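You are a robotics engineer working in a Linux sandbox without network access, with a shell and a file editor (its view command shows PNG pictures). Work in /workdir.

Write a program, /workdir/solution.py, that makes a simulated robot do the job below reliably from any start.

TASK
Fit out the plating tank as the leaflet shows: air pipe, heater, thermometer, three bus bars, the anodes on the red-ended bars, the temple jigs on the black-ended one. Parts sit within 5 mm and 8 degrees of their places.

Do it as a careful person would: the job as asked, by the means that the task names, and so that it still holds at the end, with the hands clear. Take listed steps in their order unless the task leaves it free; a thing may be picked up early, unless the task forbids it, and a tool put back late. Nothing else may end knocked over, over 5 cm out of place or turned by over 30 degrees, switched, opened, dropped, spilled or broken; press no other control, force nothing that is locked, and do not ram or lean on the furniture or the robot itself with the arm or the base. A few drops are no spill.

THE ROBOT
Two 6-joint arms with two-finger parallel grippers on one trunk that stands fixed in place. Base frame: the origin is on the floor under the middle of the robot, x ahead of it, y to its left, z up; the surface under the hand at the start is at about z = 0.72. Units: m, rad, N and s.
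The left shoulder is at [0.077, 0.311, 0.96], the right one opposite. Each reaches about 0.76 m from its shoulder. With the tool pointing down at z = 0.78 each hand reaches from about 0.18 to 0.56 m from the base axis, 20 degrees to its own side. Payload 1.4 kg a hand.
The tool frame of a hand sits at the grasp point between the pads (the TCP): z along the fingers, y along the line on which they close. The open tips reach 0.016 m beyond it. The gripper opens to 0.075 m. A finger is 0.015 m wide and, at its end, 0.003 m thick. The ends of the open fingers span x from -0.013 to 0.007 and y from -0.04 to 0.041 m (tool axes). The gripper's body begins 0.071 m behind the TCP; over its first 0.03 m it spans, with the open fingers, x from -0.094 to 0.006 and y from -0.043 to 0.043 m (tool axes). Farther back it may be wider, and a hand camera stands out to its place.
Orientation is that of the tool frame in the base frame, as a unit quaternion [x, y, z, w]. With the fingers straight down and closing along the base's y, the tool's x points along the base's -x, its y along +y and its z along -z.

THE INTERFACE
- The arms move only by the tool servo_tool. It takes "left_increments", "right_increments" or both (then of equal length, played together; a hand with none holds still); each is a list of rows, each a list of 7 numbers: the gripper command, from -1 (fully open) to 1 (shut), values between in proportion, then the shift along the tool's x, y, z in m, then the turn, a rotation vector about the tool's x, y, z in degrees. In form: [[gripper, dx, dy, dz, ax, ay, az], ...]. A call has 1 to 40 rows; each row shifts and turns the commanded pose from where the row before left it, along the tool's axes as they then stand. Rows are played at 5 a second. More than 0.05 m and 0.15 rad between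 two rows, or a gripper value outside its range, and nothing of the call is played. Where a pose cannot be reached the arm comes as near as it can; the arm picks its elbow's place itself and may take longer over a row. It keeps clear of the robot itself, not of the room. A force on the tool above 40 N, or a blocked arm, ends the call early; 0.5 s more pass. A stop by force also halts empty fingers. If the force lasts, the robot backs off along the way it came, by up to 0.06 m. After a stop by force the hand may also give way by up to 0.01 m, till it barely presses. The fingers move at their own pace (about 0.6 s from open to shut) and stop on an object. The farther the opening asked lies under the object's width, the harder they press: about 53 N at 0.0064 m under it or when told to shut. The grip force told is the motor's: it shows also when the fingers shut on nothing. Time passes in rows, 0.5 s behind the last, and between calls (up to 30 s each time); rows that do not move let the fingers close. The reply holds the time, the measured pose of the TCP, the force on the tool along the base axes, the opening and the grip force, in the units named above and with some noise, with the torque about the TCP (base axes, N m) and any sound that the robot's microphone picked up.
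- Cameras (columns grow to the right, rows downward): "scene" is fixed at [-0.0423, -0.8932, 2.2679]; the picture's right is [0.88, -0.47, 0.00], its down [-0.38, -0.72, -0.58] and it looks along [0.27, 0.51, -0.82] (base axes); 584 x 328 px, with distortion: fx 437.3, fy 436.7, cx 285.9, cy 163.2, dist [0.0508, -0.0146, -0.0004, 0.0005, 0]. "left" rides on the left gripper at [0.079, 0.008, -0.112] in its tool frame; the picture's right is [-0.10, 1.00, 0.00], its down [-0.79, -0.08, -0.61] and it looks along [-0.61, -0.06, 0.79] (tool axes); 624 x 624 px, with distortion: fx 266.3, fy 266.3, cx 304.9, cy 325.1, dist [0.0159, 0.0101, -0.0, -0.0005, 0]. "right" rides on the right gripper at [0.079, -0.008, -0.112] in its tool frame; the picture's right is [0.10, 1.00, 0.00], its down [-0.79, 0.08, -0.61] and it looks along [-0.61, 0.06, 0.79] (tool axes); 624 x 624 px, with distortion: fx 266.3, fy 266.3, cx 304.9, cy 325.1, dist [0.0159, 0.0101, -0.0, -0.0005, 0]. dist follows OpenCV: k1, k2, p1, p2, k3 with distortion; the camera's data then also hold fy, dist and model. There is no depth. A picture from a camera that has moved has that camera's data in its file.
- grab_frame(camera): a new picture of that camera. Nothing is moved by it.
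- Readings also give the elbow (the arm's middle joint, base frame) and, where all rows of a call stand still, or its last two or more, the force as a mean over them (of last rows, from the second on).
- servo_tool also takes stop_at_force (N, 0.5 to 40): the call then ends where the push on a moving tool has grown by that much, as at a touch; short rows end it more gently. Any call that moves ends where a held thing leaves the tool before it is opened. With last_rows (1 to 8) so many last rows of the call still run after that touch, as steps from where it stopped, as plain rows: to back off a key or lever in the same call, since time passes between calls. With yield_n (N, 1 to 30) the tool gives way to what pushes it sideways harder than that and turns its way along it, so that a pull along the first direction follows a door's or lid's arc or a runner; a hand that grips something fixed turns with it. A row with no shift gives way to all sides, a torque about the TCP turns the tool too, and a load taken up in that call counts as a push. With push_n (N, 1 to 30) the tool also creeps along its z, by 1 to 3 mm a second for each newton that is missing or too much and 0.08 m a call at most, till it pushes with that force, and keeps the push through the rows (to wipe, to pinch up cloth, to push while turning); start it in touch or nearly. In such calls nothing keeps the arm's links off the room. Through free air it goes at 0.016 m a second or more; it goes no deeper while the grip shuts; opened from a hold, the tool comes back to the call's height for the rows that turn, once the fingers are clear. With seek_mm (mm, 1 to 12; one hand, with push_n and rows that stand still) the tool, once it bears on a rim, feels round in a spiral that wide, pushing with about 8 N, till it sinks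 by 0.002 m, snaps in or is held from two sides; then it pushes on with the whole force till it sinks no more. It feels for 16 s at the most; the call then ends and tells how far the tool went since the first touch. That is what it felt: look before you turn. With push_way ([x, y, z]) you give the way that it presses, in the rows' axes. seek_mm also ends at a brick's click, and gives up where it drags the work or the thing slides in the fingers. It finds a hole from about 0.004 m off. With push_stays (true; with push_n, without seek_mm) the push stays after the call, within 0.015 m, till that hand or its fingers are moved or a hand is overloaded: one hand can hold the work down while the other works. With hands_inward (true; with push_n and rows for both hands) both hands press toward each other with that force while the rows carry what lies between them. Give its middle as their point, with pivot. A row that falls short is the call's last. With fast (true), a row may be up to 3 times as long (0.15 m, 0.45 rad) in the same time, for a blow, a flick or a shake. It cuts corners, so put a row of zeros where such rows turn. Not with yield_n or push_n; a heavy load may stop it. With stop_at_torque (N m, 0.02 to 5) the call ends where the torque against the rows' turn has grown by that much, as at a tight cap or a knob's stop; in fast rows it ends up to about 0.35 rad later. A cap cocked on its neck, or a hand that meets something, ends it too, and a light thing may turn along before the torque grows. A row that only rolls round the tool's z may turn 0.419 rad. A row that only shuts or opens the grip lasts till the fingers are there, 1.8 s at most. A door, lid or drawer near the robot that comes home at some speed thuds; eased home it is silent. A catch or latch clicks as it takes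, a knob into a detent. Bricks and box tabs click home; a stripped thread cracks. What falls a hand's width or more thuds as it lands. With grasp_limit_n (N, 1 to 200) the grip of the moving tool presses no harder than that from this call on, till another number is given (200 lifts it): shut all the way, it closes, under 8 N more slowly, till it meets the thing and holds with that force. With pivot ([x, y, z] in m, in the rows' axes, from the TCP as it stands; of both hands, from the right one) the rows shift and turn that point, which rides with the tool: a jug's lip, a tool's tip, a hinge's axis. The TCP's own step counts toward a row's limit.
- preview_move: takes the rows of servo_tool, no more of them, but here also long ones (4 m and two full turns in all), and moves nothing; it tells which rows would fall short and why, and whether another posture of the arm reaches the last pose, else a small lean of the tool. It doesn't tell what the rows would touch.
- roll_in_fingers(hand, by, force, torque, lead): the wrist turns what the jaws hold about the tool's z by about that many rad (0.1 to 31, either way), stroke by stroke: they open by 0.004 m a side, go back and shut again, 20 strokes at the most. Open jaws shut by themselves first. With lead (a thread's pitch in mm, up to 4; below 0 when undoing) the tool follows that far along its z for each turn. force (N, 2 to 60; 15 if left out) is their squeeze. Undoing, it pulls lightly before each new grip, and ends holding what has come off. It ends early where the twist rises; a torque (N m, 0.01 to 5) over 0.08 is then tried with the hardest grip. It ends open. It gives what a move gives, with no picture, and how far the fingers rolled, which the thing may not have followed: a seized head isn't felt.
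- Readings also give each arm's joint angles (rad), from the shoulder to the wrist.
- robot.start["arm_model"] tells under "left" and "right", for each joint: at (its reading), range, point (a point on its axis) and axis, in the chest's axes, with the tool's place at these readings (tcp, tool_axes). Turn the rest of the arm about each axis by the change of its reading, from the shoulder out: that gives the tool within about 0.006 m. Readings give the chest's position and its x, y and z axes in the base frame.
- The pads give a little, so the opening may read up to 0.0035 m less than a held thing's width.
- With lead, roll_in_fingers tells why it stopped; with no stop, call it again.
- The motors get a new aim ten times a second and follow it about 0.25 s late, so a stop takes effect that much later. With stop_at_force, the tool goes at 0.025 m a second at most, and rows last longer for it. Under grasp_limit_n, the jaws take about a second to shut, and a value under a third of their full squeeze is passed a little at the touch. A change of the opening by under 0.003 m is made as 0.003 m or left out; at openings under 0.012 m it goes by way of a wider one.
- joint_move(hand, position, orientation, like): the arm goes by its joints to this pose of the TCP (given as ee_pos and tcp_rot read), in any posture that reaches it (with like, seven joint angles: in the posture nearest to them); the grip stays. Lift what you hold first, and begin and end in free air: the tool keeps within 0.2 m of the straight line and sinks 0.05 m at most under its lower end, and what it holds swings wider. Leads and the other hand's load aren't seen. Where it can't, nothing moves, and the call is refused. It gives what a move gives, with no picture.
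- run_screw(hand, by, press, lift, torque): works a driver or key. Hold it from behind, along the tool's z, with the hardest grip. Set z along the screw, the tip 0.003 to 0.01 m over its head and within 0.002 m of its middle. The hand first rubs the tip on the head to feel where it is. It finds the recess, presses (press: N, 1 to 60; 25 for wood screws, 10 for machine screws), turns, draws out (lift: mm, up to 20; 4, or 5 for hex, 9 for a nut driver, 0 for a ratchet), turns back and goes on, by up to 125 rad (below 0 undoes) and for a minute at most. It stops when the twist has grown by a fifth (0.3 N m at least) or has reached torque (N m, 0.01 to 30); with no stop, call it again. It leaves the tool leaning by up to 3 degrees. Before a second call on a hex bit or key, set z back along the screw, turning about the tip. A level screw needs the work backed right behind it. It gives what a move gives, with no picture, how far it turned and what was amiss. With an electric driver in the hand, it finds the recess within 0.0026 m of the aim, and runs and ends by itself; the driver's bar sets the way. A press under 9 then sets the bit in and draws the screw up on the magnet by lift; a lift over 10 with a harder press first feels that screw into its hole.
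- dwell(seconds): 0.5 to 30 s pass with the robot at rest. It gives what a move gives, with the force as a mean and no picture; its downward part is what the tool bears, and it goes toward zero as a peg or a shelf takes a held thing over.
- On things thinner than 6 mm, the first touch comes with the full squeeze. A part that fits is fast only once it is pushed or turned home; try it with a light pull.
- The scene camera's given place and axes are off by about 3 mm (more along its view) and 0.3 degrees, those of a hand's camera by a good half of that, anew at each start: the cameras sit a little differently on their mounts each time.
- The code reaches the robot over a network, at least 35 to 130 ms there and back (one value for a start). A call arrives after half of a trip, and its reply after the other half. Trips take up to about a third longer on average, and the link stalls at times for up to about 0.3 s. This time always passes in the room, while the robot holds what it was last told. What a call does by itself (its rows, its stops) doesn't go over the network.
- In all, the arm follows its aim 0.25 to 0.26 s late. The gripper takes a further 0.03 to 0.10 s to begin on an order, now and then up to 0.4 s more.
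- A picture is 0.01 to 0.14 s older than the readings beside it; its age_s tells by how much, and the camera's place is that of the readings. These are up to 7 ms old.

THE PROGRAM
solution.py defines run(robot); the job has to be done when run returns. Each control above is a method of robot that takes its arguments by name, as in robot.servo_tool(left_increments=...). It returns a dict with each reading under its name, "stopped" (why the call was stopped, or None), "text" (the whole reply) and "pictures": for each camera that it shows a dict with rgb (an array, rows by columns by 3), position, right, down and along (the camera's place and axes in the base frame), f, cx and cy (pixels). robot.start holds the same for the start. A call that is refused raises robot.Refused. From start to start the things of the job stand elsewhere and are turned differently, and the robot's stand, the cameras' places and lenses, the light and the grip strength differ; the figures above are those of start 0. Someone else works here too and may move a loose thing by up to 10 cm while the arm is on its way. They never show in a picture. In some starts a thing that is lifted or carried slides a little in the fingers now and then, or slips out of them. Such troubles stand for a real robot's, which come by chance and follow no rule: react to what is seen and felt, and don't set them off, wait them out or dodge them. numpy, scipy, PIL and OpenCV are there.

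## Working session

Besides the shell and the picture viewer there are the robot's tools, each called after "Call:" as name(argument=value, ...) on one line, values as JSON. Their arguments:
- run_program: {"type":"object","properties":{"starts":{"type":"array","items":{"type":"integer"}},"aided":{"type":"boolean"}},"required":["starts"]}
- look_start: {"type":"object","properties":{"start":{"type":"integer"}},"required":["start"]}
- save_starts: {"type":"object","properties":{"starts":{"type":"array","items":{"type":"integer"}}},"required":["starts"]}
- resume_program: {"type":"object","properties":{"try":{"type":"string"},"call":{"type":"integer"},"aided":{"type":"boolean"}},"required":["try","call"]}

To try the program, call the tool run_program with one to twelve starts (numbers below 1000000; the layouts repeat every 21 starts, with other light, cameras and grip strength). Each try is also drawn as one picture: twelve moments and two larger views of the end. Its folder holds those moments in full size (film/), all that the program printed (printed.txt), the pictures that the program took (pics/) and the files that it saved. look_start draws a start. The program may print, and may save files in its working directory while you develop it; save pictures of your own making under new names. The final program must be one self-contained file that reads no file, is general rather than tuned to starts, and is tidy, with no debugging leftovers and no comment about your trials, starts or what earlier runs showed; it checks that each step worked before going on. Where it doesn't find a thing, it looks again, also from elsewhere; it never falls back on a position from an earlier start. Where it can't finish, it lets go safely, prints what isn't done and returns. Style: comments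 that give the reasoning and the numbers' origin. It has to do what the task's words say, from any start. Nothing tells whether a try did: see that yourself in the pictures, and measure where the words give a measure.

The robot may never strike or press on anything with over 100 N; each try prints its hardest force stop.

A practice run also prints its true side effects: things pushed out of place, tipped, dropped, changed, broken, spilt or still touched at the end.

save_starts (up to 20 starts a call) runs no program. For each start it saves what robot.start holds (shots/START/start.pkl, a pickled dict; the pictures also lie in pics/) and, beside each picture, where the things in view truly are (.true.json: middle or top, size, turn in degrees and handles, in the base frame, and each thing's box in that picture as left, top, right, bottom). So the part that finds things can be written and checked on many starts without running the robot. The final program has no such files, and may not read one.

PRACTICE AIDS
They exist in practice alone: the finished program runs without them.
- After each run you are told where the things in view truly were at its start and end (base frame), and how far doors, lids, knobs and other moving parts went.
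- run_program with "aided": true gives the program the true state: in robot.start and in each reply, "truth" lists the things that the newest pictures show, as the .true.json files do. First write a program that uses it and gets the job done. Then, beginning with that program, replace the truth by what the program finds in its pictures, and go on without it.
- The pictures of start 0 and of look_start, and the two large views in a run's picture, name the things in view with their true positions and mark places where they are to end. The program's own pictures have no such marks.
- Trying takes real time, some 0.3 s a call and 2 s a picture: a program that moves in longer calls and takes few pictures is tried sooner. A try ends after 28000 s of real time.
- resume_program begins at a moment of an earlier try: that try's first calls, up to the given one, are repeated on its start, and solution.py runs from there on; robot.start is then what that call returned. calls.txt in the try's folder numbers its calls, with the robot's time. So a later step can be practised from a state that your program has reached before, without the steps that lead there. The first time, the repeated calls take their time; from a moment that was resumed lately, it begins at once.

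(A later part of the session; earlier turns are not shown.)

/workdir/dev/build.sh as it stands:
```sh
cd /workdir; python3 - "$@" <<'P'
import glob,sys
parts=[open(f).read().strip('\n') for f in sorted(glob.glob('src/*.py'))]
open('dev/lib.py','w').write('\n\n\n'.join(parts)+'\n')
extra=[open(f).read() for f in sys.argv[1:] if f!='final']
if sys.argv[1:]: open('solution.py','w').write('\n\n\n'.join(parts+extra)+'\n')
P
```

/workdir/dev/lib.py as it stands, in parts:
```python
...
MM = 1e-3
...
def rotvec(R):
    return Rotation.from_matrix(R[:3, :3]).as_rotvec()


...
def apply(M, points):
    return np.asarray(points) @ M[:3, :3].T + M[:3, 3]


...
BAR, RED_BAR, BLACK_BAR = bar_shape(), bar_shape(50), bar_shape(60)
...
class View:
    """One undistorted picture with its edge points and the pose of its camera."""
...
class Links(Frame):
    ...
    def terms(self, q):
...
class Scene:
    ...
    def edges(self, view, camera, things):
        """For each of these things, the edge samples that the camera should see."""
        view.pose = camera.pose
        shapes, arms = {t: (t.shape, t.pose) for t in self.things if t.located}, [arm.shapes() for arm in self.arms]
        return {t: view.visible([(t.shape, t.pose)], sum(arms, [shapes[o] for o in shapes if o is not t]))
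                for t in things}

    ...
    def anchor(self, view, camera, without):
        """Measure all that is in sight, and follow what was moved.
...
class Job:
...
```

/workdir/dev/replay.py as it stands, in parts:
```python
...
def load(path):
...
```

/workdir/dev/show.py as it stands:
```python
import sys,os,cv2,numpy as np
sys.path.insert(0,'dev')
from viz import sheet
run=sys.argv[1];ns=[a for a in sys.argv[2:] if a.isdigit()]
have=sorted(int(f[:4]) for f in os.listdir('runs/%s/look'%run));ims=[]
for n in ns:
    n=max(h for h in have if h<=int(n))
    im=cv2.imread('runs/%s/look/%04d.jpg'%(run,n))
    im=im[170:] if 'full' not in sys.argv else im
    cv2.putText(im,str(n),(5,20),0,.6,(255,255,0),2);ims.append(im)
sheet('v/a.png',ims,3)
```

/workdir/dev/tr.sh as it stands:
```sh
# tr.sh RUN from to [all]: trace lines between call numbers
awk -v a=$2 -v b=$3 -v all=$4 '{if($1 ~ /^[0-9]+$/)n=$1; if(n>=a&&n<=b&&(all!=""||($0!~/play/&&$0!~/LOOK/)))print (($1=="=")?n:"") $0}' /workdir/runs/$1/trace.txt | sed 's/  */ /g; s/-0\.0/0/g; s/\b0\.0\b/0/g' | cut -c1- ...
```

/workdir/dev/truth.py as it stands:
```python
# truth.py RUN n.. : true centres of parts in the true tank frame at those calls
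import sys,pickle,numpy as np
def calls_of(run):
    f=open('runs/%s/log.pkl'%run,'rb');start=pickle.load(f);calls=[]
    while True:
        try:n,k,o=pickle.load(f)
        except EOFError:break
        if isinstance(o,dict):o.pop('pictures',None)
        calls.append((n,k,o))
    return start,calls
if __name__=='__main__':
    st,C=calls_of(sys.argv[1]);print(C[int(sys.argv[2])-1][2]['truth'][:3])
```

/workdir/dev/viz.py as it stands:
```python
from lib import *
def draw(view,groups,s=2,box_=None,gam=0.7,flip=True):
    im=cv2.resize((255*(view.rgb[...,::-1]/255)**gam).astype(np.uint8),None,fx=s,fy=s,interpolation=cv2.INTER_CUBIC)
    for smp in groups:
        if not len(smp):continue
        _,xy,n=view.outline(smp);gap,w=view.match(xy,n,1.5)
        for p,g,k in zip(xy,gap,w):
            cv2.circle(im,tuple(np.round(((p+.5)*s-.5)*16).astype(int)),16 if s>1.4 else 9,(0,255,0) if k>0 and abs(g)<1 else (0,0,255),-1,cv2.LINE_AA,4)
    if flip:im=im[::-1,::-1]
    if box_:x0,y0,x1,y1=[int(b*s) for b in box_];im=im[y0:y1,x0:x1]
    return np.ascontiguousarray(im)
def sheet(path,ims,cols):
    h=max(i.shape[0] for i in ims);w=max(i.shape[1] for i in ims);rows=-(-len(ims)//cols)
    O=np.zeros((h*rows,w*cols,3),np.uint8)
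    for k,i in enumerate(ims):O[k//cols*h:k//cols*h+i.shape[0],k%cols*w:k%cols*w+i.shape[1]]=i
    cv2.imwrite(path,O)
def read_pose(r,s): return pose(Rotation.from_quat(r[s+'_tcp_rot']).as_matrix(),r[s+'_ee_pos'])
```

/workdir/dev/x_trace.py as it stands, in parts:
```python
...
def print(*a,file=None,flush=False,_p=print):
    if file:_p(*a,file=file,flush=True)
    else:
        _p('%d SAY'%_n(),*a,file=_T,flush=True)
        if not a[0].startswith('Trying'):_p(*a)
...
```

View /workdir/v/a.png

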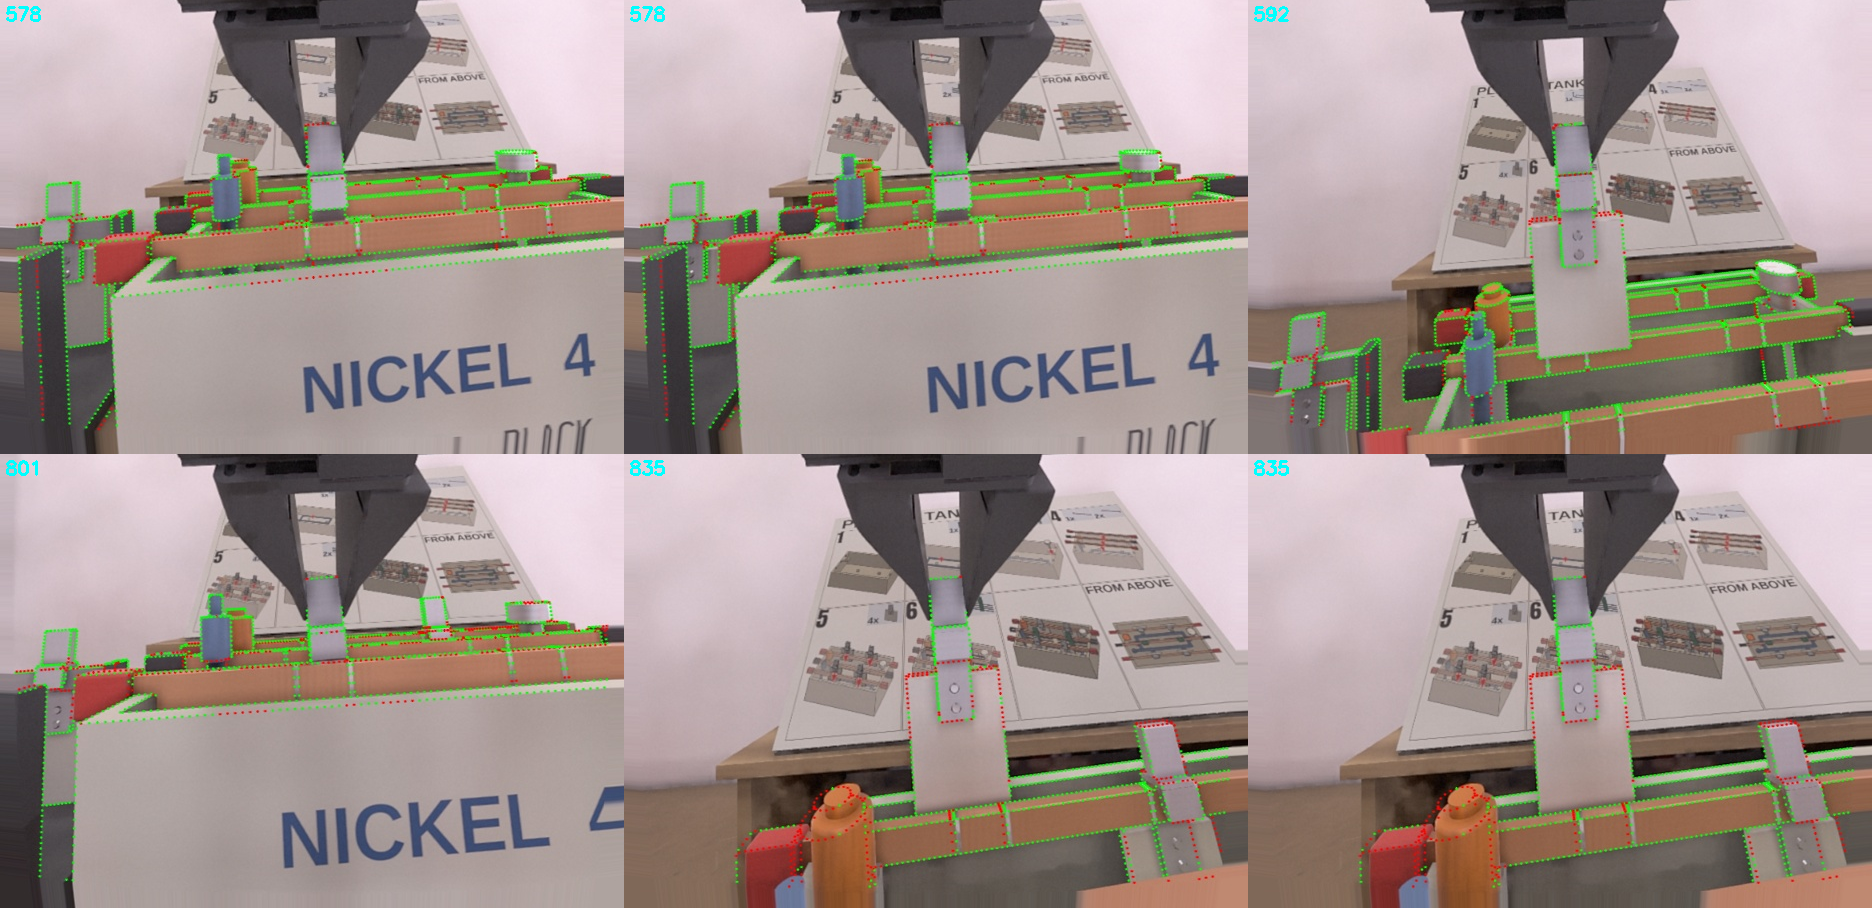

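```bash
cd /workdir && bash dev/tr.sh 018_start7 1180 1760 | cut -c1-150
```

```text
1180 = jig 0.68 grip[0.9 6.5 72.9][-3.4 -0.2 0] true[3.2 -0.6 -0.1] tilt 2
1183 = jig 0.64 grip[-0.3 0.3 41.2][-0.4 -0.1 -0.2] true[2.1 -0.7 1.4] tilt 2
1194 = jig 0.83 grip[-0.8 -2.6 -1.7][3.9 -0.1 -0.2] true[0.5 -0.7 -0.6] tilt 2
1202 = jig 0.86 grip[0 -0.8 -0.4][0.5 -0.2 -0.2] true[0.4 -0.7 -0.8] tilt 2
1219 = jig 0.86 grip[0 -0.9 -0.4][0.5 -0.3 -0.4] true[0.1 -0.3 -0.5] tilt 2
1219 PUT jig tank u 61 v -0 lean 0
1222 = jig 0.74 seat[-10.5 1.6 129.3][-0.2 -0.3 -0.4] sd[0.3 0.7 0.4] grip[0 -1.1 -0.4][0.5 -0.3 -0.2] true[0.4 -0.9 -0.4] tilt 0
1229 = jig 0.77 seat[-10.6 1.9 112.3][-0.4 -0.3 -0.4] sd[0.2 0.6 0.3] grip[0 -1.1 -0.4][0.5 -0.3 -0.2] true[0.2 -1.0 -0.4] tilt 0
1235 = jig 0.77 seat[-10.5 2.0 101.6][-0.3 -0.2 -0.4] sd[0.2 0.6 0.3] grip[0 -1.1 -0.4][0.5 -0.3 -0.2] true[0.1 -1.0 -0.7] tilt 0
1244 = jig 0.83 seat[-10.7 3.0 87.4][-0.1 -0.1 -0.4] sd[0.2 0.5 0.3] grip[0 -1.2 -0.3][0.5 -0.3 -0.2] true[-0.1 -0.2 -0.5] tilt 0
1251 = jig 0.81 seat[-10.1 2.9 44.8][0 0 -0.5] sd[0.1 0.5 0.2] grip[0 -1.2 -0.2][0.5 -0.3 -0.2] true[-0.1 -0.7 -0.9] tilt 0
1258 = jig 0.75 seat[-2.0 0.5 21.2][-0.5 0.1 0.3] sd[0.1 0.5 0.2] grip[0 -1.1 -0.2][0.5 -0.3 -0.2] true[0.5 -0.6 -0.2] tilt 0
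1268 = jig 0.69 seat[0.1 1.2 0.3][-0.3 0.1 0.4] sd[0.1 0.5 0.2] grip[0 -1.1 -0.2][0.5 -0.3 -0.2] true[-0.2 -0.4 -0.3] tilt 0
1276 = jig 0.68 seat[0.1 0 0.1][-2.3 0.1 0.2] sd[0.2 0.5 0.3] grip[0.9 -1.1 36.0][2.4 0.3 0.2] true[0.7 -0.6 -0.1] tilt 3
1279 PICK jig right az 90 tilt 52 lean 0
1282 = jig 0.68 grip[0.3 -3.8 70.8][-0.6 0.1 -0.2] true[-0.2 -0.3 -0.3] tilt 2
1285 = jig 0.72 grip[-0.8 -3.4 40.8][-0.2 0.2 0.1] true[-0.3 -0.3 -0.3] tilt 2
1296 = jig 0.75 grip[-0.3 0.3 0.2][0.4 0 0.3] true[-0.3 -0.3 -0.3] tilt 2
1303 = jig 0.74 grip[0.2 0.9 -0.7][0.7 -1.2 0] true[0 -1.0 -0.2] tilt 2
1319 = jig 0.68 grip[0.2 0.8 -0.7][0.8 -1.1 0.1] true[0.1 -1.0 -0.1] tilt 3
1319 PUT jig tank u -60 v 0 lean 0
1322 = jig 0.66 seat[9.6 1.6 129.5][-0.3 -0.3 0.3] sd[0.3 0.5 0.3] grip[0.2 0.3 -0.9][0.8 -1.0 -0.3] true[-0.4 -0.7 -0.5] tilt 0
1329 = jig 0.67 seat[9.8 -1.5 113.2][-0.2 -0.4 -0.3] sd[0.3 1.0 0.3] grip[0.1 4.3 -0.6][0.7 -0.9 -0.1] true[3.6 -0.3 -0.1] tilt 0
1335 = jig 0.62 seat[8.8 3.4 104.1][-0.2 0.2 0.3] sd[0.2 0.7 0.2] grip[0.2 4.0 -0.6][0.8 -0.9 -0.2] true[2.7 -0.6 0] tilt 0
1343 = jig 0.66 seat[10.4 3.5 84.9][-0.1 -0.2 0.1] sd[0.2 0.6 0.2] grip[0.1 4.2 -0.6][0.7 -0.9 -0.3] true[3.5 0.1 0.2] tilt 0
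1347 = jig 0.65 seat[8.9 10.2 84.4][-0.3 0.1 0] sd[0.2 0.9 0.3] grip[0.2 0.6 -1.0][1.8 -1.1 -0.5] true[-0.1 -0.7 -0.4] tilt 0
1352 SAY Trying again: the jig is held up on its way in.
1352 PUT jig tank u -60 v 1 lean 0
1355 = jig 0.69 seat[9.3 4.0 119.9][-0.9 -0.1 -0.1] sd[0.3 1.5 0.5] grip[0.2 0.8 4.5][2.3 -1.1 -0.6] true[-0.5 -0.1 5.2] tilt 0
1362 = jig 0.72 seat[10.1 2.2 116.1][-0.3 -0.5 -0.4] sd[0.2 1.0 0.4] grip[0.2 0.9 4.4][2.2 -1.0 -0.5] true[0 0 4.9] tilt 1
1368 = jig 0.60 seat[9.0 4.0 103.5][-0.3 -0.4 -0.4] sd[0.2 0.9 0.3] grip[0.2 0.7 4.5][2.3 -1.0 -0.5] true[0.1 -0.2 5.6] tilt 1
1376 = jig 0.70 seat[9.3 2.1 93.1][1.3 -0.6 -1.0] sd[0.2 0.9 0.3] grip[0.2 0.9 -0.8][0.5 -1.1 0.2] true[-1.0 -0.7 -0.1] tilt 1
1383 = jig 0.61 seat[8.1 0.7 44.0][-0.3 -0.2 0.2] sd[0.2 0.7 0.2] grip[0.2 1.1 -0.8][0.5 -1.1 0.2] true[-0.7 -0.1 0] tilt 1
1390 = jig 0.68 seat[2.6 2.0 21.5][-0.7 -0.5 -0.3] sd[0.2 0.6 0.2] grip[0.2 1.1 -0.8][0.5 -1.1 0.2] true[-0.7 -0.4 -0.5] tilt 2
1400 = jig 0.54 seat[-1.0 0.8 0.3][-0.4 -0.4 -0.2] sd[0.2 0.6 0.2] grip[0.1 1.0 -0.8][0.5 -1.1 0.2] true[-0.6 -0.1 -0.2] tilt 1
1408 = jig 0.63 seat[-3.0 0.6 0.1][-1.1 0 -0.1] sd[0.3 0.5 0.2] grip[-0.1 0.3 36.2][0.8 -1.7 0.2] true[-0.8 -0.4 0] tilt 3
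1411 AUDIT
1415 = air pipe 0.59 true[0.5 0.2 -0.1] tilt 0
1415 = heater 0.75 true[1.9 -1.6 0.3] tilt 0
1415 = thermometer 0.85 true[-0.4 -0.8 1.5] tilt 0
1415 = bus bar 0.62 true[0.9 -0.8 -0.1] tilt 0
1415 = bus bar 0.71 true[3.2 -0.4 -2.3] tilt 0
1415 = bus bar 0.71 true[0.7 -0.2 -0.1] tilt 0
1415 = anode 0.51 true[0.2 0 0.1] tilt 5
1415 = anode 0.53 true[0.1 0 -0.3] tilt 5
1415 = anode 0.57 true[0.3 -0.9 0.2] tilt 5
1415 = anode 0.60 true[0 -0.8 -0.5] tilt 5
1415 = jig 0.49 true[0.4 -0.8 -0.2] tilt 3
1415 = jig 0.53 true[-0.9 -0.4 0] tilt 3
1419 = air pipe 0.74 true[0.5 0.2 0] tilt 0
1419 = heater 0.69 true[0.9 -0.6 1.4] tilt 0
1419 = thermometer 0.79 true[-0.6 -0.7 1.5] tilt 0
1419 = bus bar 0.71 true[0.8 -0.8 -0.1] tilt 0
1419 = bus bar 0.77 true[3.3 -0.8 -2.5] tilt 0
1419 = bus bar 0.82 true[0.6 -0.2 -0.1] tilt 0
1419 = anode 0.67 true[-0.1 0.2 0.1] tilt 5
1419 = anode 0.63 true[-0.2 0.2 -0.3] tilt 5
1419 = anode 0.77 true[0 -0.4 0.2] tilt 5
1419 = anode 0.68 true[-0.1 -0.6 -0.4] tilt 5
1419 = jig 0.71 true[0.4 -0.9 -0.2] tilt 3
1419 = jig 0.63 true[-1.2 -0.2 0] tilt 3
1419 PICK jig right az 90 tilt 52 lean 0
1422 = jig 0.60 grip[1.2 -4.0 70.6][0.8 -0.4 -1.4] true[-3.2 -0.8 3.7] tilt 3
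1425 = jig 0.77 grip[-2.8 -8.0 38.7][3.7 0.2 0.4] true[-2.1 -0.8 1.2] tilt 3
1427 SAY Trying again: something is in the fingers' way.
1429 PICK jig right az 90 tilt 55 lean 0
1432 = jig 0.66 grip[0.9 -2.4 63.2][-2.6 0.3 -0.7] true[-1.4 -0.6 1.0] tilt 3
1435 = jig 0.63 grip[-0.2 -3.0 37.3][-1.1 -0.1 -0.1] true[-0.7 -0.5 0.2] tilt 3
1447 = jig 0.70 grip[0 0.8 1.2][1.0 0 -0.2] true[-0.5 -0.5 0.1] tilt 3
1455 = jig 0.00 grip[0.8 -2.8 -2.5][0.1 -0.3 0.1] true[-1.4 -1.4 1.6] tilt 3
1455 SAY Trying again: the jig cannot be made out in the hand.
1469 PUT jig tank u -60 v -1 lean 0
1472 = jig 0.64 seat[10.0 -2.3 126.7][-0.8 -0.5 -0.7] sd[0.3 0.7 0.3] grip[0 -2.9 -4.0][0 -0.2 0.6] true[-1.6 -0.2 0.4] tilt 1
1481 = jig 0.61 seat[9.2 2.8 111.4][-0.2 0.1 0.4] sd[0.3 0.6 0.2] grip[0.1 -3.2 -4.1][0.3 -0.2 0.6] true[-1.1 -0.3 -0.4] tilt 0
1489 = jig 0.58 seat[10.3 2.0 101.7][-0.3 -0.2 0.5] sd[0.2 0.6 0.2] grip[0.1 -3.4 -4.1][0.4 -0.2 0.7] true[-1.1 -0.9 0.4] tilt 0
1497 = jig 0.63 seat[10.6 1.9 87.0][0.1 0.1 0.5] sd[0.2 0.5 0.2] grip[0.1 -3.5 -4.1][0.4 -0.2 0.7] true[-1.3 -0.8 0.1] tilt 1
1504 = jig 0.63 seat[10.9 2.5 45.4][0 0 0.4] sd[0.2 0.5 0.2] grip[0.1 -3.5 -4.0][0.4 -0.2 0.6] true[-1.8 -0.6 -0.4] tilt 1
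1511 = jig 0.81 seat[1.3 1.8 22.2][0.2 -0.2 0.1] sd[0.2 0.4 0.1] grip[0.1 -3.5 -4.0][0.4 -0.2 0.6] true[-2.1 -1.1 -0.2] tilt 1
1518 = jig 0.87 seat[-0.2 2.5 12.7][1.0 0.3 0] sd[0.2 0.4 0.1] grip[0.1 -3.5 -4.0][0.4 -0.2 0.7] true[-1.3 -0.8 -0.7] tilt 2
1534 SAY Trying again: the jig is held up on its way in.
1534 PUT jig tank u -60 v -1 lean 0
1537 = jig 0.66 seat[11.6 1.7 128.7][-0.4 -0.4 -0.3] sd[0.3 0.5 0.3] grip[0.1 -3.6 -4.0][0.5 -0.2 0.6] true[-1.7 -0.7 0.4] tilt 1
1542 = jig 0.62 seat[10.5 1.8 125.1][-0.5 -0.3 -0.3] sd[0.2 0.4 0.2] grip[0.1 -3.6 -4.0][0.5 -0.2 0.6] true[-1.9 -0.9 0] tilt 0
1542 SAY Trying again: the jig is held up on its way in.
1542 PUT jig tank u -60 v -1 lean 0
1545 = jig 0.64 seat[9.3 2.8 127.8][-0.1 0 -0.1] sd[0.2 0.5 0.3] grip[0.1 -3.6 -4.0][0.5 -0.2 0.6] true[-2.1 -0.3 0.3] tilt 1
1552 = jig 0.64 seat[9.3 2.2 113.5][-0.4 -0.2 0] sd[0.2 0.4 0.2] grip[0.1 -3.6 -4.0][0.5 -0.2 0.6] true[-1.3 -1.2 -0.5] tilt 0
1558 = jig 0.65 seat[8.4 1.6 101.0][-0.8 -0.2 0.3] sd[0.2 0.4 0.2] grip[0.1 -3.5 -4.0][0.5 -0.2 0.5] true[-1.5 -1.0 0.1] tilt 0
1566 = jig 0.66 seat[8.7 0.8 83.3][0.6 -0.1 0.5] sd[0.2 1.6 0.5] grip[0 -2.0 -0.7][-0.9 -0.2 0.4] true[-0.5 -0.7 2.8] tilt 0
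1570 = jig 0.66 seat[9.2 9.8 88.2][-1.3 0.2 -0.1] sd[0.2 1.1 0.3] grip[0 -3.3 -4.1][0.5 -0.2 0.3] true[-1.5 -0.5 -0.1] tilt 1
1574 SAY Trying again: the jig is held up on its way in.
1574 PUT jig tank u -60 v -1 lean 0
1577 = jig 0.63 seat[13.2 1.8 126.2][-0.6 -0.6 -0.3] sd[0.3 0.8 0.3] grip[0.1 -3.4 -4.0][0.5 -0.2 0.4] true[-1.8 -1.0 -0.1] tilt 1
1584 = jig 0.65 seat[6.4 8.7 120.3][-5.9 -0.2 -0.4] sd[0.3 1.2 0.3] grip[0.1 -5.8 -3.5][6.8 -0.1 0.6] true[-0.7 -1.1 0.7] tilt 1
1584 SAY Trying again: the jig has slid in the fingers.
1584 PUT jig tank u -60 v -1 lean 0
1587 = jig 0.64 seat[10.5 -3.5 119.6][5.6 -0.4 0] sd[0.3 1.7 0.5] grip[0.1 -2.4 -0.9][0.1 -0.1 0.4] true[-1.1 -0.8 3.2] tilt 6
1587 SAY Trying again: the jig has slid in the fingers.
1587 PUT jig tank u -60 v -1 lean 0
1590 = jig 0.65 seat[8.1 -1.7 132.3][2.4 0.1 0.1] sd[0.3 1.0 0.3] grip[0 -0.8 -3.8][-2.7 -0.3 0.5] true[-0.1 -0.5 -0.3] tilt 0
1594 = jig 0.59 seat[9.0 4.1 131.1][-0.8 0.2 0.4] sd[0.3 1.1 0.3] grip[-0.1 -0.2 -3.7][-1.8 -0.3 0.4] true[0.9 -0.7 0] tilt 2
1594 SAY Trying again: the jig is held up on its way in.
1594 PUT jig tank u -60 v -1 lean 0
1597 = jig 0.58 seat[12.7 2.2 122.9][-1.8 -0.8 -0.3] sd[0.2 0.8 0.3] grip[-0.1 -1.0 -3.7][-1.2 -0.2 0.4] true[0.4 -0.4 0.1] tilt 3
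1605 = jig 0.71 seat[10.3 3.3 107.9][-1.9 -0.3 -0.5] sd[0.2 1.7 0.5] grip[0 -2.7 1.4][0.7 -0.2 0.5] true[-0.6 -1.0 5.2] tilt 1
1612 = jig 0.69 seat[9.4 2.2 102.9][0.4 -0.3 -0.1] sd[0.2 1.2 0.4] grip[0 -3.0 1.5][0.7 -0.2 0.4] true[-0.9 -1.0 5.2] tilt 1
1620 = jig 0.61 seat[9.6 1.4 86.2][0.6 -0.2 0] sd[0.2 1.0 0.3] grip[0 -2.7 1.5][0.6 -0.2 0.4] true[-0.3 -0.7 4.8] tilt 1
1627 = jig 0.79 seat[9.5 1.5 53.0][-4.0 -0.1 -0.2] sd[0.2 2.0 0.3] grip[0 -2.4 -6.3][5.1 -0.3 0.5] true[2.2 -0.9 -1.9] tilt 1
1638 SAY Trying again: the jig has slid in the fingers.
1638 PUT jig tank u -60 v -1 lean 0
1641 = jig 0.61 seat[10.4 2.3 124.2][4.2 -0.5 -0.4] sd[0.3 1.0 0.3] grip[0.1 -3.7 -4.0][0.4 -0.2 0.5] true[-1.2 -1.0 -0.3] tilt 5
1649 = jig 0.64 seat[8.8 0.9 111.9][-0.7 0 0.6] sd[0.2 0.8 0.2] grip[0 -3.6 -4.0][0.5 -0.2 0.3] true[-1.1 -0.7 0.2] tilt 0
1655 = jig 0.66 seat[10.6 3.0 103.3][-0.3 0.2 0.2] sd[0.2 0.6 0.2] grip[0 -3.7 -4.0][0.6 -0.2 0.3] true[-1.4 -1.1 -0.2] tilt 1
1663 = jig 0.67 seat[11.4 3.4 87.7][0.1 0.3 -0.1] sd[0.2 0.5 0.2] grip[0 -3.6 -4.0][0.6 -0.2 0.2] true[-2.0 -0.3 -0.7] tilt 1
1670 = jig 0.69 seat[9.6 13.0 46.4][20.0 0.1 0] sd[0.2 2.0 0.9] grip[0 -15.2 0][-19.4 -0.1 0.3] true[-23.8 -1.2 -3.7] tilt 1
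1682 SAY Trying again: the jig has slid in the fingers.
1682 PUT jig jig stand u 0 v 35 lean 0
1685 = jig 0.72 seat[-0.3 -15.6 133.2][-18.3 0.3 -0.7] sd[0.3 1.0 0.3] grip[-0.1 0.2 -3.8][-1.5 -0.3 0.7] true[1.5 -0.7 -0.3] tilt 19
1685 SAY Trying again: the jig has slid in the fingers.
1685 PUT jig tank u -60 v -1 lean 0
1688 = jig 0.60 seat[6.4 -1.5 128.0][-1.1 -0.1 0.1] sd[0.2 0.8 0.3] grip[0 -0.6 -3.7][-1.0 -0.3 0.8] true[0.7 -0.3 0.1] tilt 2
1695 = jig 0.59 seat[8.8 2.8 112.1][-0.6 0.1 -0.3] sd[0.2 0.7 0.2] grip[0 -1.0 -3.6][-0.8 -0.3 0.8] true[0 -0.9 0] tilt 1
1701 = jig 0.61 seat[10.1 4.9 100.7][-1.7 -0.3 -0.3] sd[0.2 1.1 0.3] grip[0.1 -3.3 -3.9][0.8 -0.2 1.2] true[-1.5 -0.5 -0.6] tilt 1
1710 = jig 0.61 seat[10.7 3.0 87.3][0.1 -0.2 0] sd[0.2 0.8 0.2] grip[0.1 -3.5 -3.9][0.9 -0.3 1.1] true[-1.7 -1.0 -0.2] tilt 1
1717 = jig 0.68 seat[9.3 1.7 44.2][0 -0.3 0.2] sd[0.2 0.6 0.2] grip[0.1 -3.4 -3.9][0.8 -0.3 1.1] true[-1.4 -1.2 -0.2] tilt 1
1724 = jig 0.65 seat[0.3 0.7 21.8][-0.1 -0.4 0] sd[0.1 0.6 0.2] grip[0.1 -3.3 -3.9][0.8 -0.3 1.1] true[-1.2 -1.1 0.3] tilt 1
1735 = jig 0.00 seat[-0.9 0.7 0.1][1.0 0.3 -0.1] sd[0.2 0.6 0.2] grip[0.1 -3.3 -3.9][0.8 -0.3 1.1] true[-0.8 -0.8 -0.1] tilt 2
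1752 SAY Trying again: the jig cannot be made out in the hand.
1752 SAY Giving up: the jig would not go into its place.
1752 PUT jig tank u -60 v -1 lean 0
1755 = jig 0.60 seat[8.8 -0.7 124.3][-1.2 -0.2 -0.3] sd[0.2 0.6 0.2] grip[0.1 -3.3 -3.9][0.9 -0.3 1.4] true[-1.2 -0.8 -0.2] tilt 0
```

```bash
cd /workdir && bash dev/tr.sh 018_start7 1290 1355 all | cut -c1-130 | grep -v "^.* = "; python3 dev/show.py 018_start7 1305 1320 1340 1427 1455 1534
```

```text
 1290 r play1 at [584 -316 879] miss [0 0 0.5] [0 -0.1 0.2] trim [-0.5 -1.3 -4.1] F [-0 -0 4] w 33.9 
 1291 r play1 at [585 -315 874] miss [0.6 0.7 0.5] [0.1 -0.2 0.3] trim [-0.5 -1.3 -4.3] F [0 -0 4] w 33.9 
 1292 r play1 at [584 -316 869] miss [-0.3 -0.2 0] [0 -0.1 0.2] trim [-0.8 -1.6 -4.5] F [-1 0 2] w 33.9 
 1293 r play1 at [584 -317 864] miss [-0.1 -1.0 -0.2] [0 -0.2 0.1] trim [-0.7 -1.6 -4.5] F [-1 1 3] w 33.9 
 1294 r play1 at [584 -317 859] miss [-0.4 -1.1 -0.3] [0 -0.2 0.1] trim [-0.6 -1.2 -4.4] F [0 -0 2] w 33.9 
 1296 LOOK r tank 0.63 jig s 0.68
 1297 r play1 at [584 -318 858] miss [-0.6 -0.9 -1.4] [0 -0.7 0.2] trim [-0.7 -0.7 -4.4] F [1 1 2] w 33.9 
 1298 r play1 at [585 -318 858] miss [0.5 -0.9 -0.3] [-0.4 -0.8 -0.1] trim [-0.4 -0.3 -3.9] F [-3 0 2] w 33.9 
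 1299 r play1 at [585 -318 858] miss [0.4 -0.7 -0.5] [-0.4 -0.8 -0.3] trim [-0.7 0.1 -3.8] F [-3 1 1] w 33.9 
 1300 r play1 at [585 -317 858] miss [0.5 0.4 -0.5] [-0.4 -0.7 0] trim [-0.8 0.4 -3.7] F [-6 0 1] w 33.9 
 1301 r play2 at [585 -317 858] miss [0.5 0.5 -0.5] [-0.5 -0.8 -0.1] trim [-0.8 0.4 -3.7] F [-2 -1 2] w 16.8 
 1303 LOOK r tank 0.61 jig s 0.68
 1304 r play1 at [584 -316 861] miss [-0.3 0.7 -1.7] [-0.2 -0.2 -0.1] trim [-1.3 0.4 -3.5] F [9 0 -4] w 16.8 
 1305 r play1 at [584 -318 866] miss [-0.4 -1.4 0.2] [-0.3 -0.3 -0.3] trim [-1.3 0.3 -2.8] F [2 -0 -5] w 16.8 
 1306 r play1 at [585 -317 870] miss [-0.4 0.2 0] [-0.3 -0.2 -0.2] trim [-1.3 1.0 -2.9] F [2 0 -6] w 16.8 
 1307 r play1 at [585 -318 875] miss [-0.3 -0.2 0.3] [-0.3 -0.2 -0.2] trim [-1.2 1.1 -2.9] F [2 0 -5] w 16.8 
 1308 r play1 at [585 -318 876] miss [-1.3 0.2 -1.3] [-0.3 0.2 -0.2] trim [-1.2 1.3 -3.0] F [1 0 -4] w 16.8 
 1309 r play1 at [586 -317 879] miss [-1.5 0.4 -2.0] [-0.3 0.6 -0.1] trim [-0.6 1.3 -2.5] F [1 0 -5] w 16.8 
 1310 r play1 at [587 -317 884] miss [-1.5 0.5 -0.8] [-0.3 0.9 -0.1] trim [0.4 1.3 -1.7] F [1 -0 -5] w 16.8 
 1311 r play1 at [589 -317 895] miss [-0.3 0.5 -0.6] [-0.3 0.9 -0.1] trim [1.4 1.3 -1.4] F [0 1 -5] w 16.8 
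 1312 r play1 at [589 -318 906] miss [0 0.5 -1.5] [-0.3 0.9 -0.1] trim [2.0 1.3 -1.1] F [0 -0 -5] w 16.8 
 1313 r play1 at [590 -317 918] miss [0.5 0.8 -0.7] [-0.3 0.9 -0.1] trim [2.4 1.2 -0.5] F [1 -0 -5] w 16.8 
 1314 r play1 at [591 -318 930] miss [0.6 0.2 -0.7] [-0.3 0.9 -0.2] trim [2.7 1.0 -0.2] F [0 1 -5] w 16.8 
 1315 r play1 at [592 -318 942] miss [1.0 0 0] [-0.3 0.9 -0.2] trim [2.8 1.1 0.1] F [0 -0 -4] w 16.8 
 1316 r play1 at [592 -318 953] miss [0.8 0.5 -0.1] [-0.3 0.9 -0.2] trim [2.9 1.2 0.1] F [1 0 -5] w 16.8 
 1317 r play1 at [592 -318 964] miss [1.0 0.4 -0.5] [-0.3 0.9 -0.2] trim [3.0 1.2 0.1] F [1 1 -5] w 16.8 
 1319 LOOK r tank 0.77 jig s 0.85
1319 PUT jig tank u -60 v 0 lean 0
 1320 r play22 at [595 -35 999] miss [-1.7 0.3 2.6] [-0.1 0.6 0] trim [0 0 0] F [-5 -4 -1] w 16.8 
 1322 LOOK r tank 0.81
 1323 r play1 at [596 -35 992] miss [-0.4 0.3 -1.0] [-0.4 0.5 0.1] trim [0.5 -0.1 -0.9] F [-1 -1 1] w 16.8 
 1324 r play1 at [597 -34 993] miss [0.5 1.3 2.9] [-0.1 0.1 0] trim [0.8 -0.1 -0.5] F [-10 -8 -3] w 16.8 
 1325 r play1 at [596 -37 986] miss [-0.5 -0.9 -1.1] [-0.4 0.4 -0.2] trim [0.7 -0.5 -1.6] F [9 5 1] w 16.8 
 1326 r play1 at [596 -35 985] miss [-0.1 0.3 0] [-0.2 0.3 -0.1] trim [1.1 0.1 -1.2] F [-1 -1 -2] w 16.8 
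 1327 r play1 at [597 -35 983] miss [0.3 0.4 0.5] [-0.2 0.3 -0.1] trim [1.3 0.1 -1.1] F [8 5 2] w 16.8 
 1329 LOOK r tank 0.78
 1330 r play1 at [602 -36 983] miss [1.2 -0.3 1.7] [0.1 0.2 0] trim [1.1 -0.1 -1.3] F [-10 -6 -2] w 16.8 
 1331 r play1 at [600 -36 974] miss [-0.2 -0.9 -3.8] [-0.2 0.7 0.2] trim [0.7 0 -2.0] F [6 5 2] w 16.8 
 1332 r play1 at [601 -36 974] miss [0.7 -0.6 -0.4] [-0.1 0.5 0.1] trim [1.1 0.5 -0.8] F [-6 -4 -2] w 16.8 
 1333 r play1 at [602 -35 973] miss [1.2 0.1 1.4] [0 0.2 0.2] trim [1.1 0.8 -0.7] F [2 2 3] w 16.8 
 1335 LOOK r tank 0.80
 1336 r play1 at [602 -36 969] miss [0.9 -0.2 1.0] [-0.1 0.5 0.2] trim [0.4 0.6 -1.2] F [0 0 2] w 16.8 
 1337 r play1 at [602 -36 966] miss [0.8 -0.2 0.1] [-0.1 0.6 0.2] trim [0.2 0.7 -1.6] F [0 1 2] w 16.8 
 1338 r play1 at [601 -36 963] miss [0.7 0 -0.2] [0 0.6 0.2] trim [0.2 0.9 -1.6] F [1 1 2] w 16.8 
 1339 r play1 at [602 -35 961] miss [1.5 0.9 0.9] [0.1 0.5 0.4] trim [0.2 0.9 -1.5] F [-0 0 2] w 16.8 
 1340 r play1 at [602 -36 958] miss [1.1 0.4 0.3] [0 0.5 0.2] trim [-0.2 0.5 -1.9] F [-0 -0 3] w 16.8 
 1341 r play1 at [600 -35 954] miss [0 1.4 -1.3] [-0.1 0.5 0.3] trim [-0.4 0.4 -2.0] F [-0 1 2] w 16.8 
 1343 LOOK r tank 0.79
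 1344 r play1 at [603 -32 950] miss [2.8 1.9 3.7] [0.1 -0.7 -0.2] trim [-0.7 0 -1.6] F [3 2 6] w 16.8 
 1345 r play1 at [604 -32 953] miss [1.2 0.2 2.7] [-0.1 -0.2 -0.1] trim [-0.4 0.4 -2.0] F [-10 -8 -3] w 16.8 
 1347 LOOK r tank 0.74
 1348 r play1 at [604 -32 960] miss [1.3 0.6 0.8] [0 -0.1 0] trim [-0.9 0.4 -3.0] F [-10 -7 -4] w 16.8 
 1349 r play1 at [602 -33 965] miss [0.6 0 -1.7] [-0.2 0.2 0] trim [-1.4 0.2 -3.4] F [0 -1 -4] w 16.8 
 1350 r play1 at [602 -32 973] miss [0.6 0.9 0.2] [0 -0.2 0.1] trim [-1.6 0.2 -2.7] F [-2 -2 -3] w 16.8 
 1351 r play1 at [599 -32 977] miss [0.2 0.5 -0.7] [0 0 0.3] trim [-1.9 -0.1 -2.7] F [8 5 0] w 16.8 
 1352 r play1 at [597 -33 982] miss [0.5 0.8 -1.0] [-0.1 -0.1 0] trim [-2.0 -0.3 -2.4] F [5 2 -3] w 16.8 
1352 SAY Trying again: the jig is held up on its way in.
1352 PUT jig tank u -60 v 1 lean 0
 1353 r play1 at [598 -33 995] miss [2.7 1.3 -0.1] [0.2 0.2 0] trim [0 0 0] F [1 0 -5] w 16.8 
 1355 LOOK r tank 0.79
```

View /workdir/v/a.png

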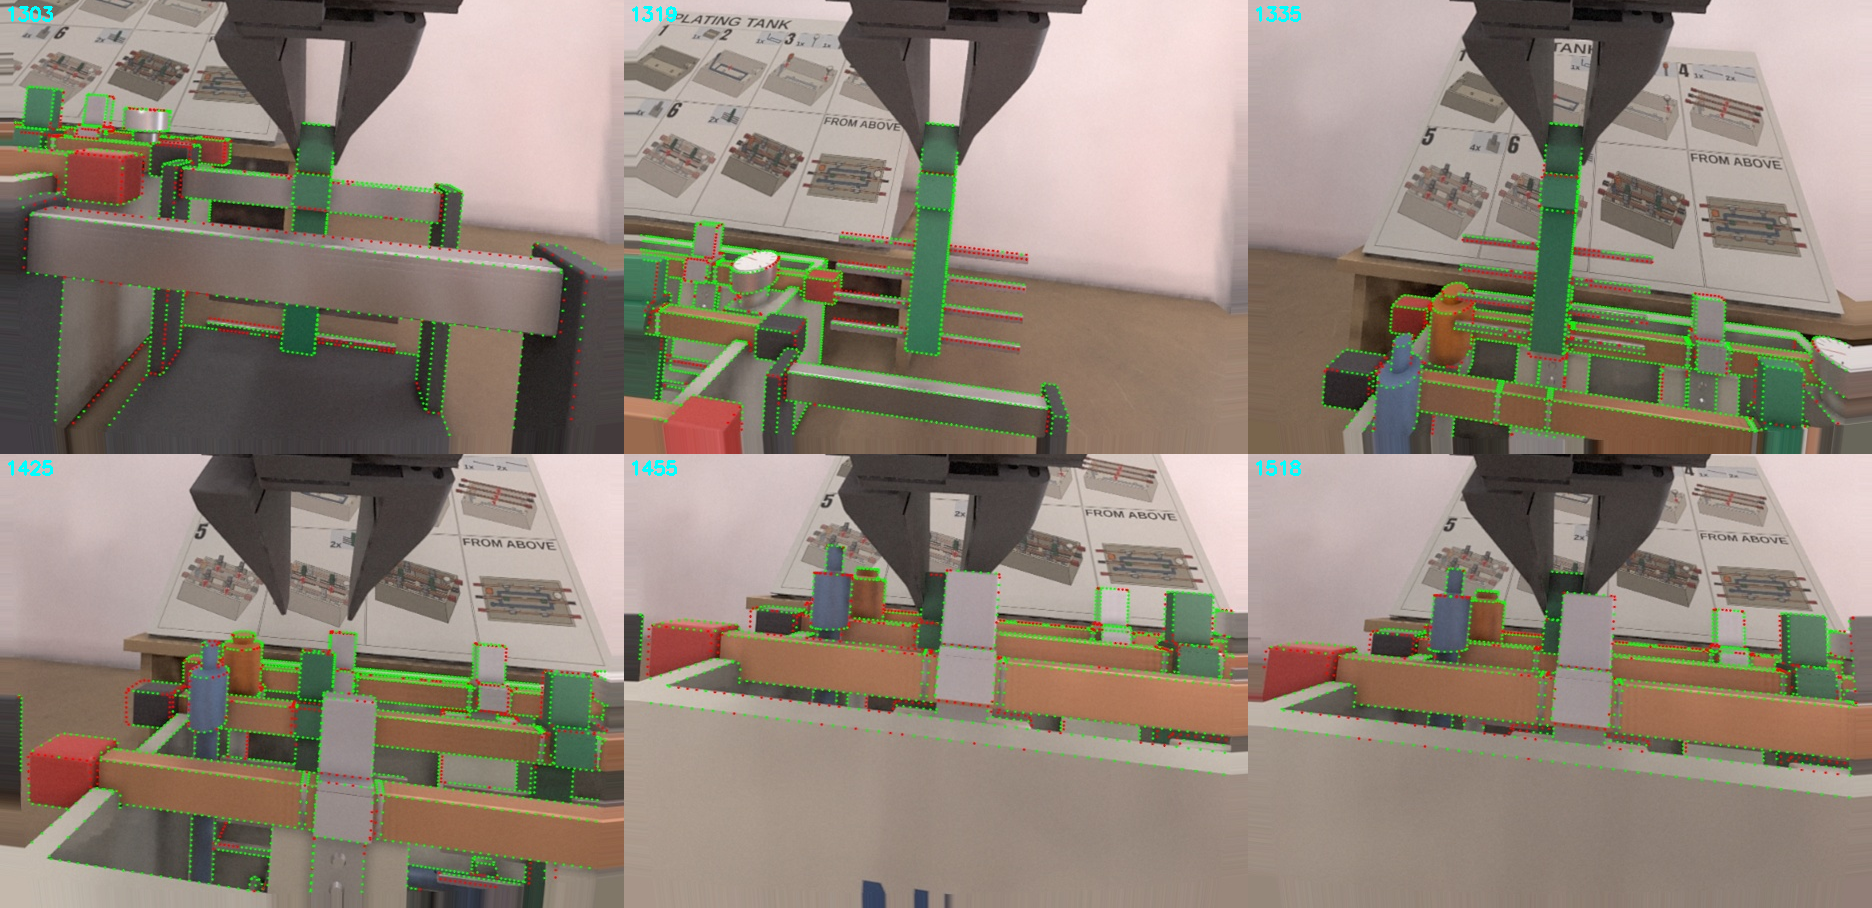

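```bash
cd /workdir && cat dev/replay.py dev/viz.py dev/ed.py dev/t30.py; python3 - <<'P'
import sys;sys.path.insert(0,'dev')
from truth import calls_of
st,C=calls_of('018_start7')
for t in C[1321][2]['truth']:print(t)
P
cat runs/018_start7/printed.txt | tail -40 | cut -c1-250
```

```text
import pickle,cv2,numpy as np
def load(path):
    f=open(path+'/log.pkl','rb');start=pickle.load(f);calls=[]
    while True:
        try:n,k,o=pickle.load(f)
        except EOFError:break
        if isinstance(o,dict) and o.get('pictures'):
            o['pictures']={c:dict(p,rgb=cv2.imdecode(p['rgb'],1)) for c,p in o['pictures'].items()}
        calls.append((n,k,o))
    return start,calls
class Replay:
    """Gives back the recorded replies in order."""
    class Refused(Exception):pass
        s.start,s.calls=load(path);s.n=0;s.last=s.start
    def __getattr__(s,name):
        def call(**k):
            if s.n>=len(s.calls):raise EOFError
            n,kk,o=s.calls[s.n];s.n+=1
            assert n==name,(s.n,n,name)
            if isinstance(o,str):raise s.Refused(o)
            s.last=o;return o
        return call
from lib import *
def draw(view,groups,s=2,box_=None,gam=0.7,flip=True):
    im=cv2.resize((255*(view.rgb[...,::-1]/255)**gam).astype(np.uint8),None,fx=s,fy=s,interpolation=cv2.INTER_CUBIC)
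    for smp in groups:
        if not len(smp):continue
        _,xy,n=view.outline(smp);gap,w=view.match(xy,n,1.5)
        for p,g,k in zip(xy,gap,w):
            cv2.circle(im,tuple(np.round(((p+.5)*s-.5)*16).astype(int)),16 if s>1.4 else 9,(0,255,0) if k>0 and abs(g)<1 else (0,0,255),-1,cv2.LINE_AA,4)
    if flip:im=im[::-1,::-1]
    if box_:x0,y0,x1,y1=[int(b*s) for b in box_];im=im[y0:y1,x0:x1]
    return np.ascontiguousarray(im)
def sheet(path,ims,cols):
    h=max(i.shape[0] for i in ims);w=max(i.shape[1] for i in ims);rows=-(-len(ims)//cols)
    O=np.zeros((h*rows,w*cols,3),np.uint8)
    for k,i in enumerate(ims):O[k//cols*h:k//cols*h+i.shape[0],k%cols*w:k%cols*w+i.shape[1]]=i
    cv2.imwrite(path,O)
def read_pose(r,s): return pose(Rotation.from_quat(r[s+'_tcp_rot']).as_matrix(),r[s+'_ee_pos'])
def sub(path,a,b,n=1):
    t=open('/workdir/'+path).read();assert t.count(a)>=1,(path,a);open('/workdir/'+path,'w').write(t.replace(a,b,n))
def cut(path,a,b,new):
    t=open('/workdir/'+path).read();i=t.index(a);j=t.index(b,i) if b else len(t);open('/workdir/'+path,'w').write(t[:i]+new+t[j:])
import sys,time;sys.path.insert(0,'dev')
from viz import *;from replay import *;from layouts import layout
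def err(t,W):
    if not t.located: return 'LOST'
    D=inv(W)@t.pose
    return '%.1f %.1f %.1f|%.1f'%(*(D[:3,3]/MM),np.degrees(rotvec(D))[2])
for run in sys.argv[1:]:
    i=int(run.split('start')[1]);robot=Replay('runs/'+run);W=layout(i%21);j=Job(robot);S=j.scene;t0=time.time()
    j.survey()
    key={S.tank:'tank',S.rest:'rest',S.anode_stand:'astand',S.jig_stand:'jstand',S.holder:'holder',S.pipe:'pipe'}
    print(run,robot.n,'%.0fs'%(time.time()-t0),[(k,err(t,W[k])) for t,k in key.items() if k in W],[round(v,2) for v in j.supports.values()],[b.shape is BLACK_BAR for b in S.bars])
    t0=time.time();st=j.steps()[0];p=j.plan(st)
    try:j.pick(st.part,p)
    except AssertionError as e:print('desync',e,'%.0fs'%(time.time()-t0))
{'name': 'plating tank', 'centre': [0.593, -0.087, 0.779], 'size': [0.266, 0.166, 0.118], 'yaw': -90.0, 'tilt': 0, 'foot_top_z': [0.72, 0.838]}
{'name': 'air pipe', 'centre': [0.592, -0.07, 0.805], 'size': [0.201, 0.061, 0.155], 'yaw': -90.0, 'tilt': 0, 'foot_top_z': [0.727, 0.882]}
{'name': 'rod heater', 'centre': [0.619, 0.024, 0.813], 'size': [0.024, 0.024, 0.122], 'yaw': -89.0, 'tilt': 0, 'foot_top_z': [0.752, 0.874]}
{'name': 'stem thermometer', 'centre': [0.619, -0.198, 0.809], 'size': [0.027, 0.027, 0.114], 'yaw': -89.0, 'tilt': 0, 'foot_top_z': [0.752, 0.866]}
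{'name': 'red-ended bus bar', 'centre': [0.546, -0.088, 0.838], 'size': [0.32, 0.012, 0.02], 'yaw': -90.0, 'tilt': 0, 'foot_top_z': [0.828, 0.848]}
{'name': 'black-ended bus bar', 'centre': [0.594, -0.087, 0.838], 'size': [0.32, 0.012, 0.02], 'yaw': -90.0, 'tilt': 0, 'foot_top_z': [0.828, 0.848]}
{'name': 'red-ended bus bar', 'centre': [0.642, -0.086, 0.838], 'size': [0.32, 0.012, 0.02], 'yaw': -90.0, 'tilt': 0, 'foot_top_z': [0.828, 0.848]}
{'name': 'nickel anode', 'centre': [0.641, -0.037, 0.813], 'size': [0.05, 0.019, 0.122], 'yaw': -90.0, 'tilt': 5, 'foot_top_z': [0.752, 0.875]}
{'name': 'nickel anode', 'centre': [0.642, -0.136, 0.813], 'size': [0.05, 0.019, 0.122], 'yaw': -90.0, 'tilt': 5, 'foot_top_z': [0.752, 0.875]}
{'name': 'nickel anode', 'centre': [0.545, -0.039, 0.813], 'size': [0.05, 0.019, 0.122], 'yaw': -90.0, 'tilt': 5, 'foot_top_z': [0.752, 0.875]}
{'name': 'nickel anode', 'centre': [0.546, -0.138, 0.813], 'size': [0.05, 0.019, 0.122], 'yaw': -90.0, 'tilt': 5, 'foot_top_z': [0.752, 0.875]}
{'name': 'temple jig', 'centre': [0.594, -0.147, 0.813], 'size': [0.104, 0.016, 0.122], 'yaw': -89.0, 'tilt': 3, 'foot_top_z': [0.752, 0.875]}
{'name': 'temple jig', 'centre': [0.595, -0.037, 0.942], 'size': [0.104, 0.016, 0.122], 'yaw': -89.0, 'tilt': 0, 'foot_top_z': [0.881, 1.004]}
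{'name': 'plating tank leaflet', 'centre': [0.793, -0.059, 0.973], 'size': [0.42, 0.193, 0.265], 'yaw': -90.0, 'tilt': 0, 'foot_top_z': [0.84, 1.105]}
{'name': 'heater holder', 'centre': [0.388, 0.205, 0.772], 'size': [0.11, 0.06, 0.104], 'yaw': -104.0, 'tilt': 0, 'foot_top_z': [0.72, 0.824]}
{'name': 'bar rest', 'centre': [0.383, -0.06, 0.729], 'size': [0.208, 0.088, 0.018], 'yaw': -101.0, 'tilt': 0, 'foot_top_z': [0.72, 0.738]}
Giving up: the jig would not go into its place.
Not done: left jig.
```

```bash
cd /workdir && cat > dev/snap.py <<'P'
# Rebuilds the job as it stood before a look of a recorded run.
import sys,pickle;sys.path.insert(0,'/workdir/dev')
from viz import *
import lib
class Run:
    def __init__(s,name):
        s.name=name;f=open('/workdir/runs/%s/log.pkl'%name,'rb');s.start=pickle.load(f);s.calls=[]
        while True:
            try:s.calls.append(pickle.load(f))
            except EOFError:break
        f=open('/workdir/runs/%s/snap.pkl'%name,'rb');s.snaps={}
        while True:
            try:d=pickle.load(f);s.snaps[d['n']]=d
            except EOFError:break
        s.job=Job(s)
    def picture(s,n):
        p=s.calls[n-1][2]['pictures'][s.snaps[n]['side']];return dict(p,rgb=cv2.imdecode(p['rgb'],1))
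    def truth(s,n):return s.calls[n-1][2].get('truth',[])
    def at(s,n,view=True):
        d=s.snaps[n];j=s.job;F=j.belief.frames;j.belief.cov=d['cov']
        for f,(p,v,l) in zip(F,d['frames']):
            f.parent=None if p is None else F[p];f.value=v
            if l is not None:f.lost=l
        for b,k in zip(j.scene.bars,d['bars']):b.shape=[BAR,RED_BAR,BLACK_BAR][k]
        for a,(q,o,h) in zip(j.arms,d['arms']):
            a.links.q=q;a.links._terms=a.links.terms(q);a.opening=o;a.held=None if h is None else F[h]
        arm=j.left if d['side']=='left' else j.right
        if view:j.view=View(s.picture(n))
        return j,arm
    def true_error(s,n,p):
        T=[t for t in s.truth(n) if p.name in t['name']]
        if not T:return None,None
        c=apply(p.pose,p.shape.centre-[0,0,.003*(p.name in('heater','thermometer'))]);t=min(T,key=lambda t:np.linalg.norm(c-t['centre']))
        return (t['centre']-c)/MM,t
def f1(v,k=1):return '['+' '.join('%.*f'%(k,x) for x in v)+']'
def dd(D):return f1(D[:3,3]/MM)+f1(np.degrees(rotvec(D)))
P
bash dev/build.sh; cat > dev/t31.py <<'P'
from snap import *
ims=[]
for run,n in (('018_start7',1319),('018_start7',1222),('018_start0',None)):
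    R=Run(run)
    if n is None:n=[k for k,d in R.snaps.items() if d['arms'][1][2] is not None and R.job.belief.frames[d['arms'][1][2]].name=='jig'][1]
    j,arm=R.at(n);j.scene.anchor(j.view,arm.camera,())
    g=j.scene.edges(j.view,arm.camera,[arm.held]).values()
    b=(200,280,430,540)
    ims+=[draw(j.view,[],3,b),draw(j.view,g,3,b)]
sheet('v/a.png',ims[::2]+ims[1::2],3)
P
OMP_NUM_THREADS=1 python3 dev/t31.py
```

```text
(no output)
```

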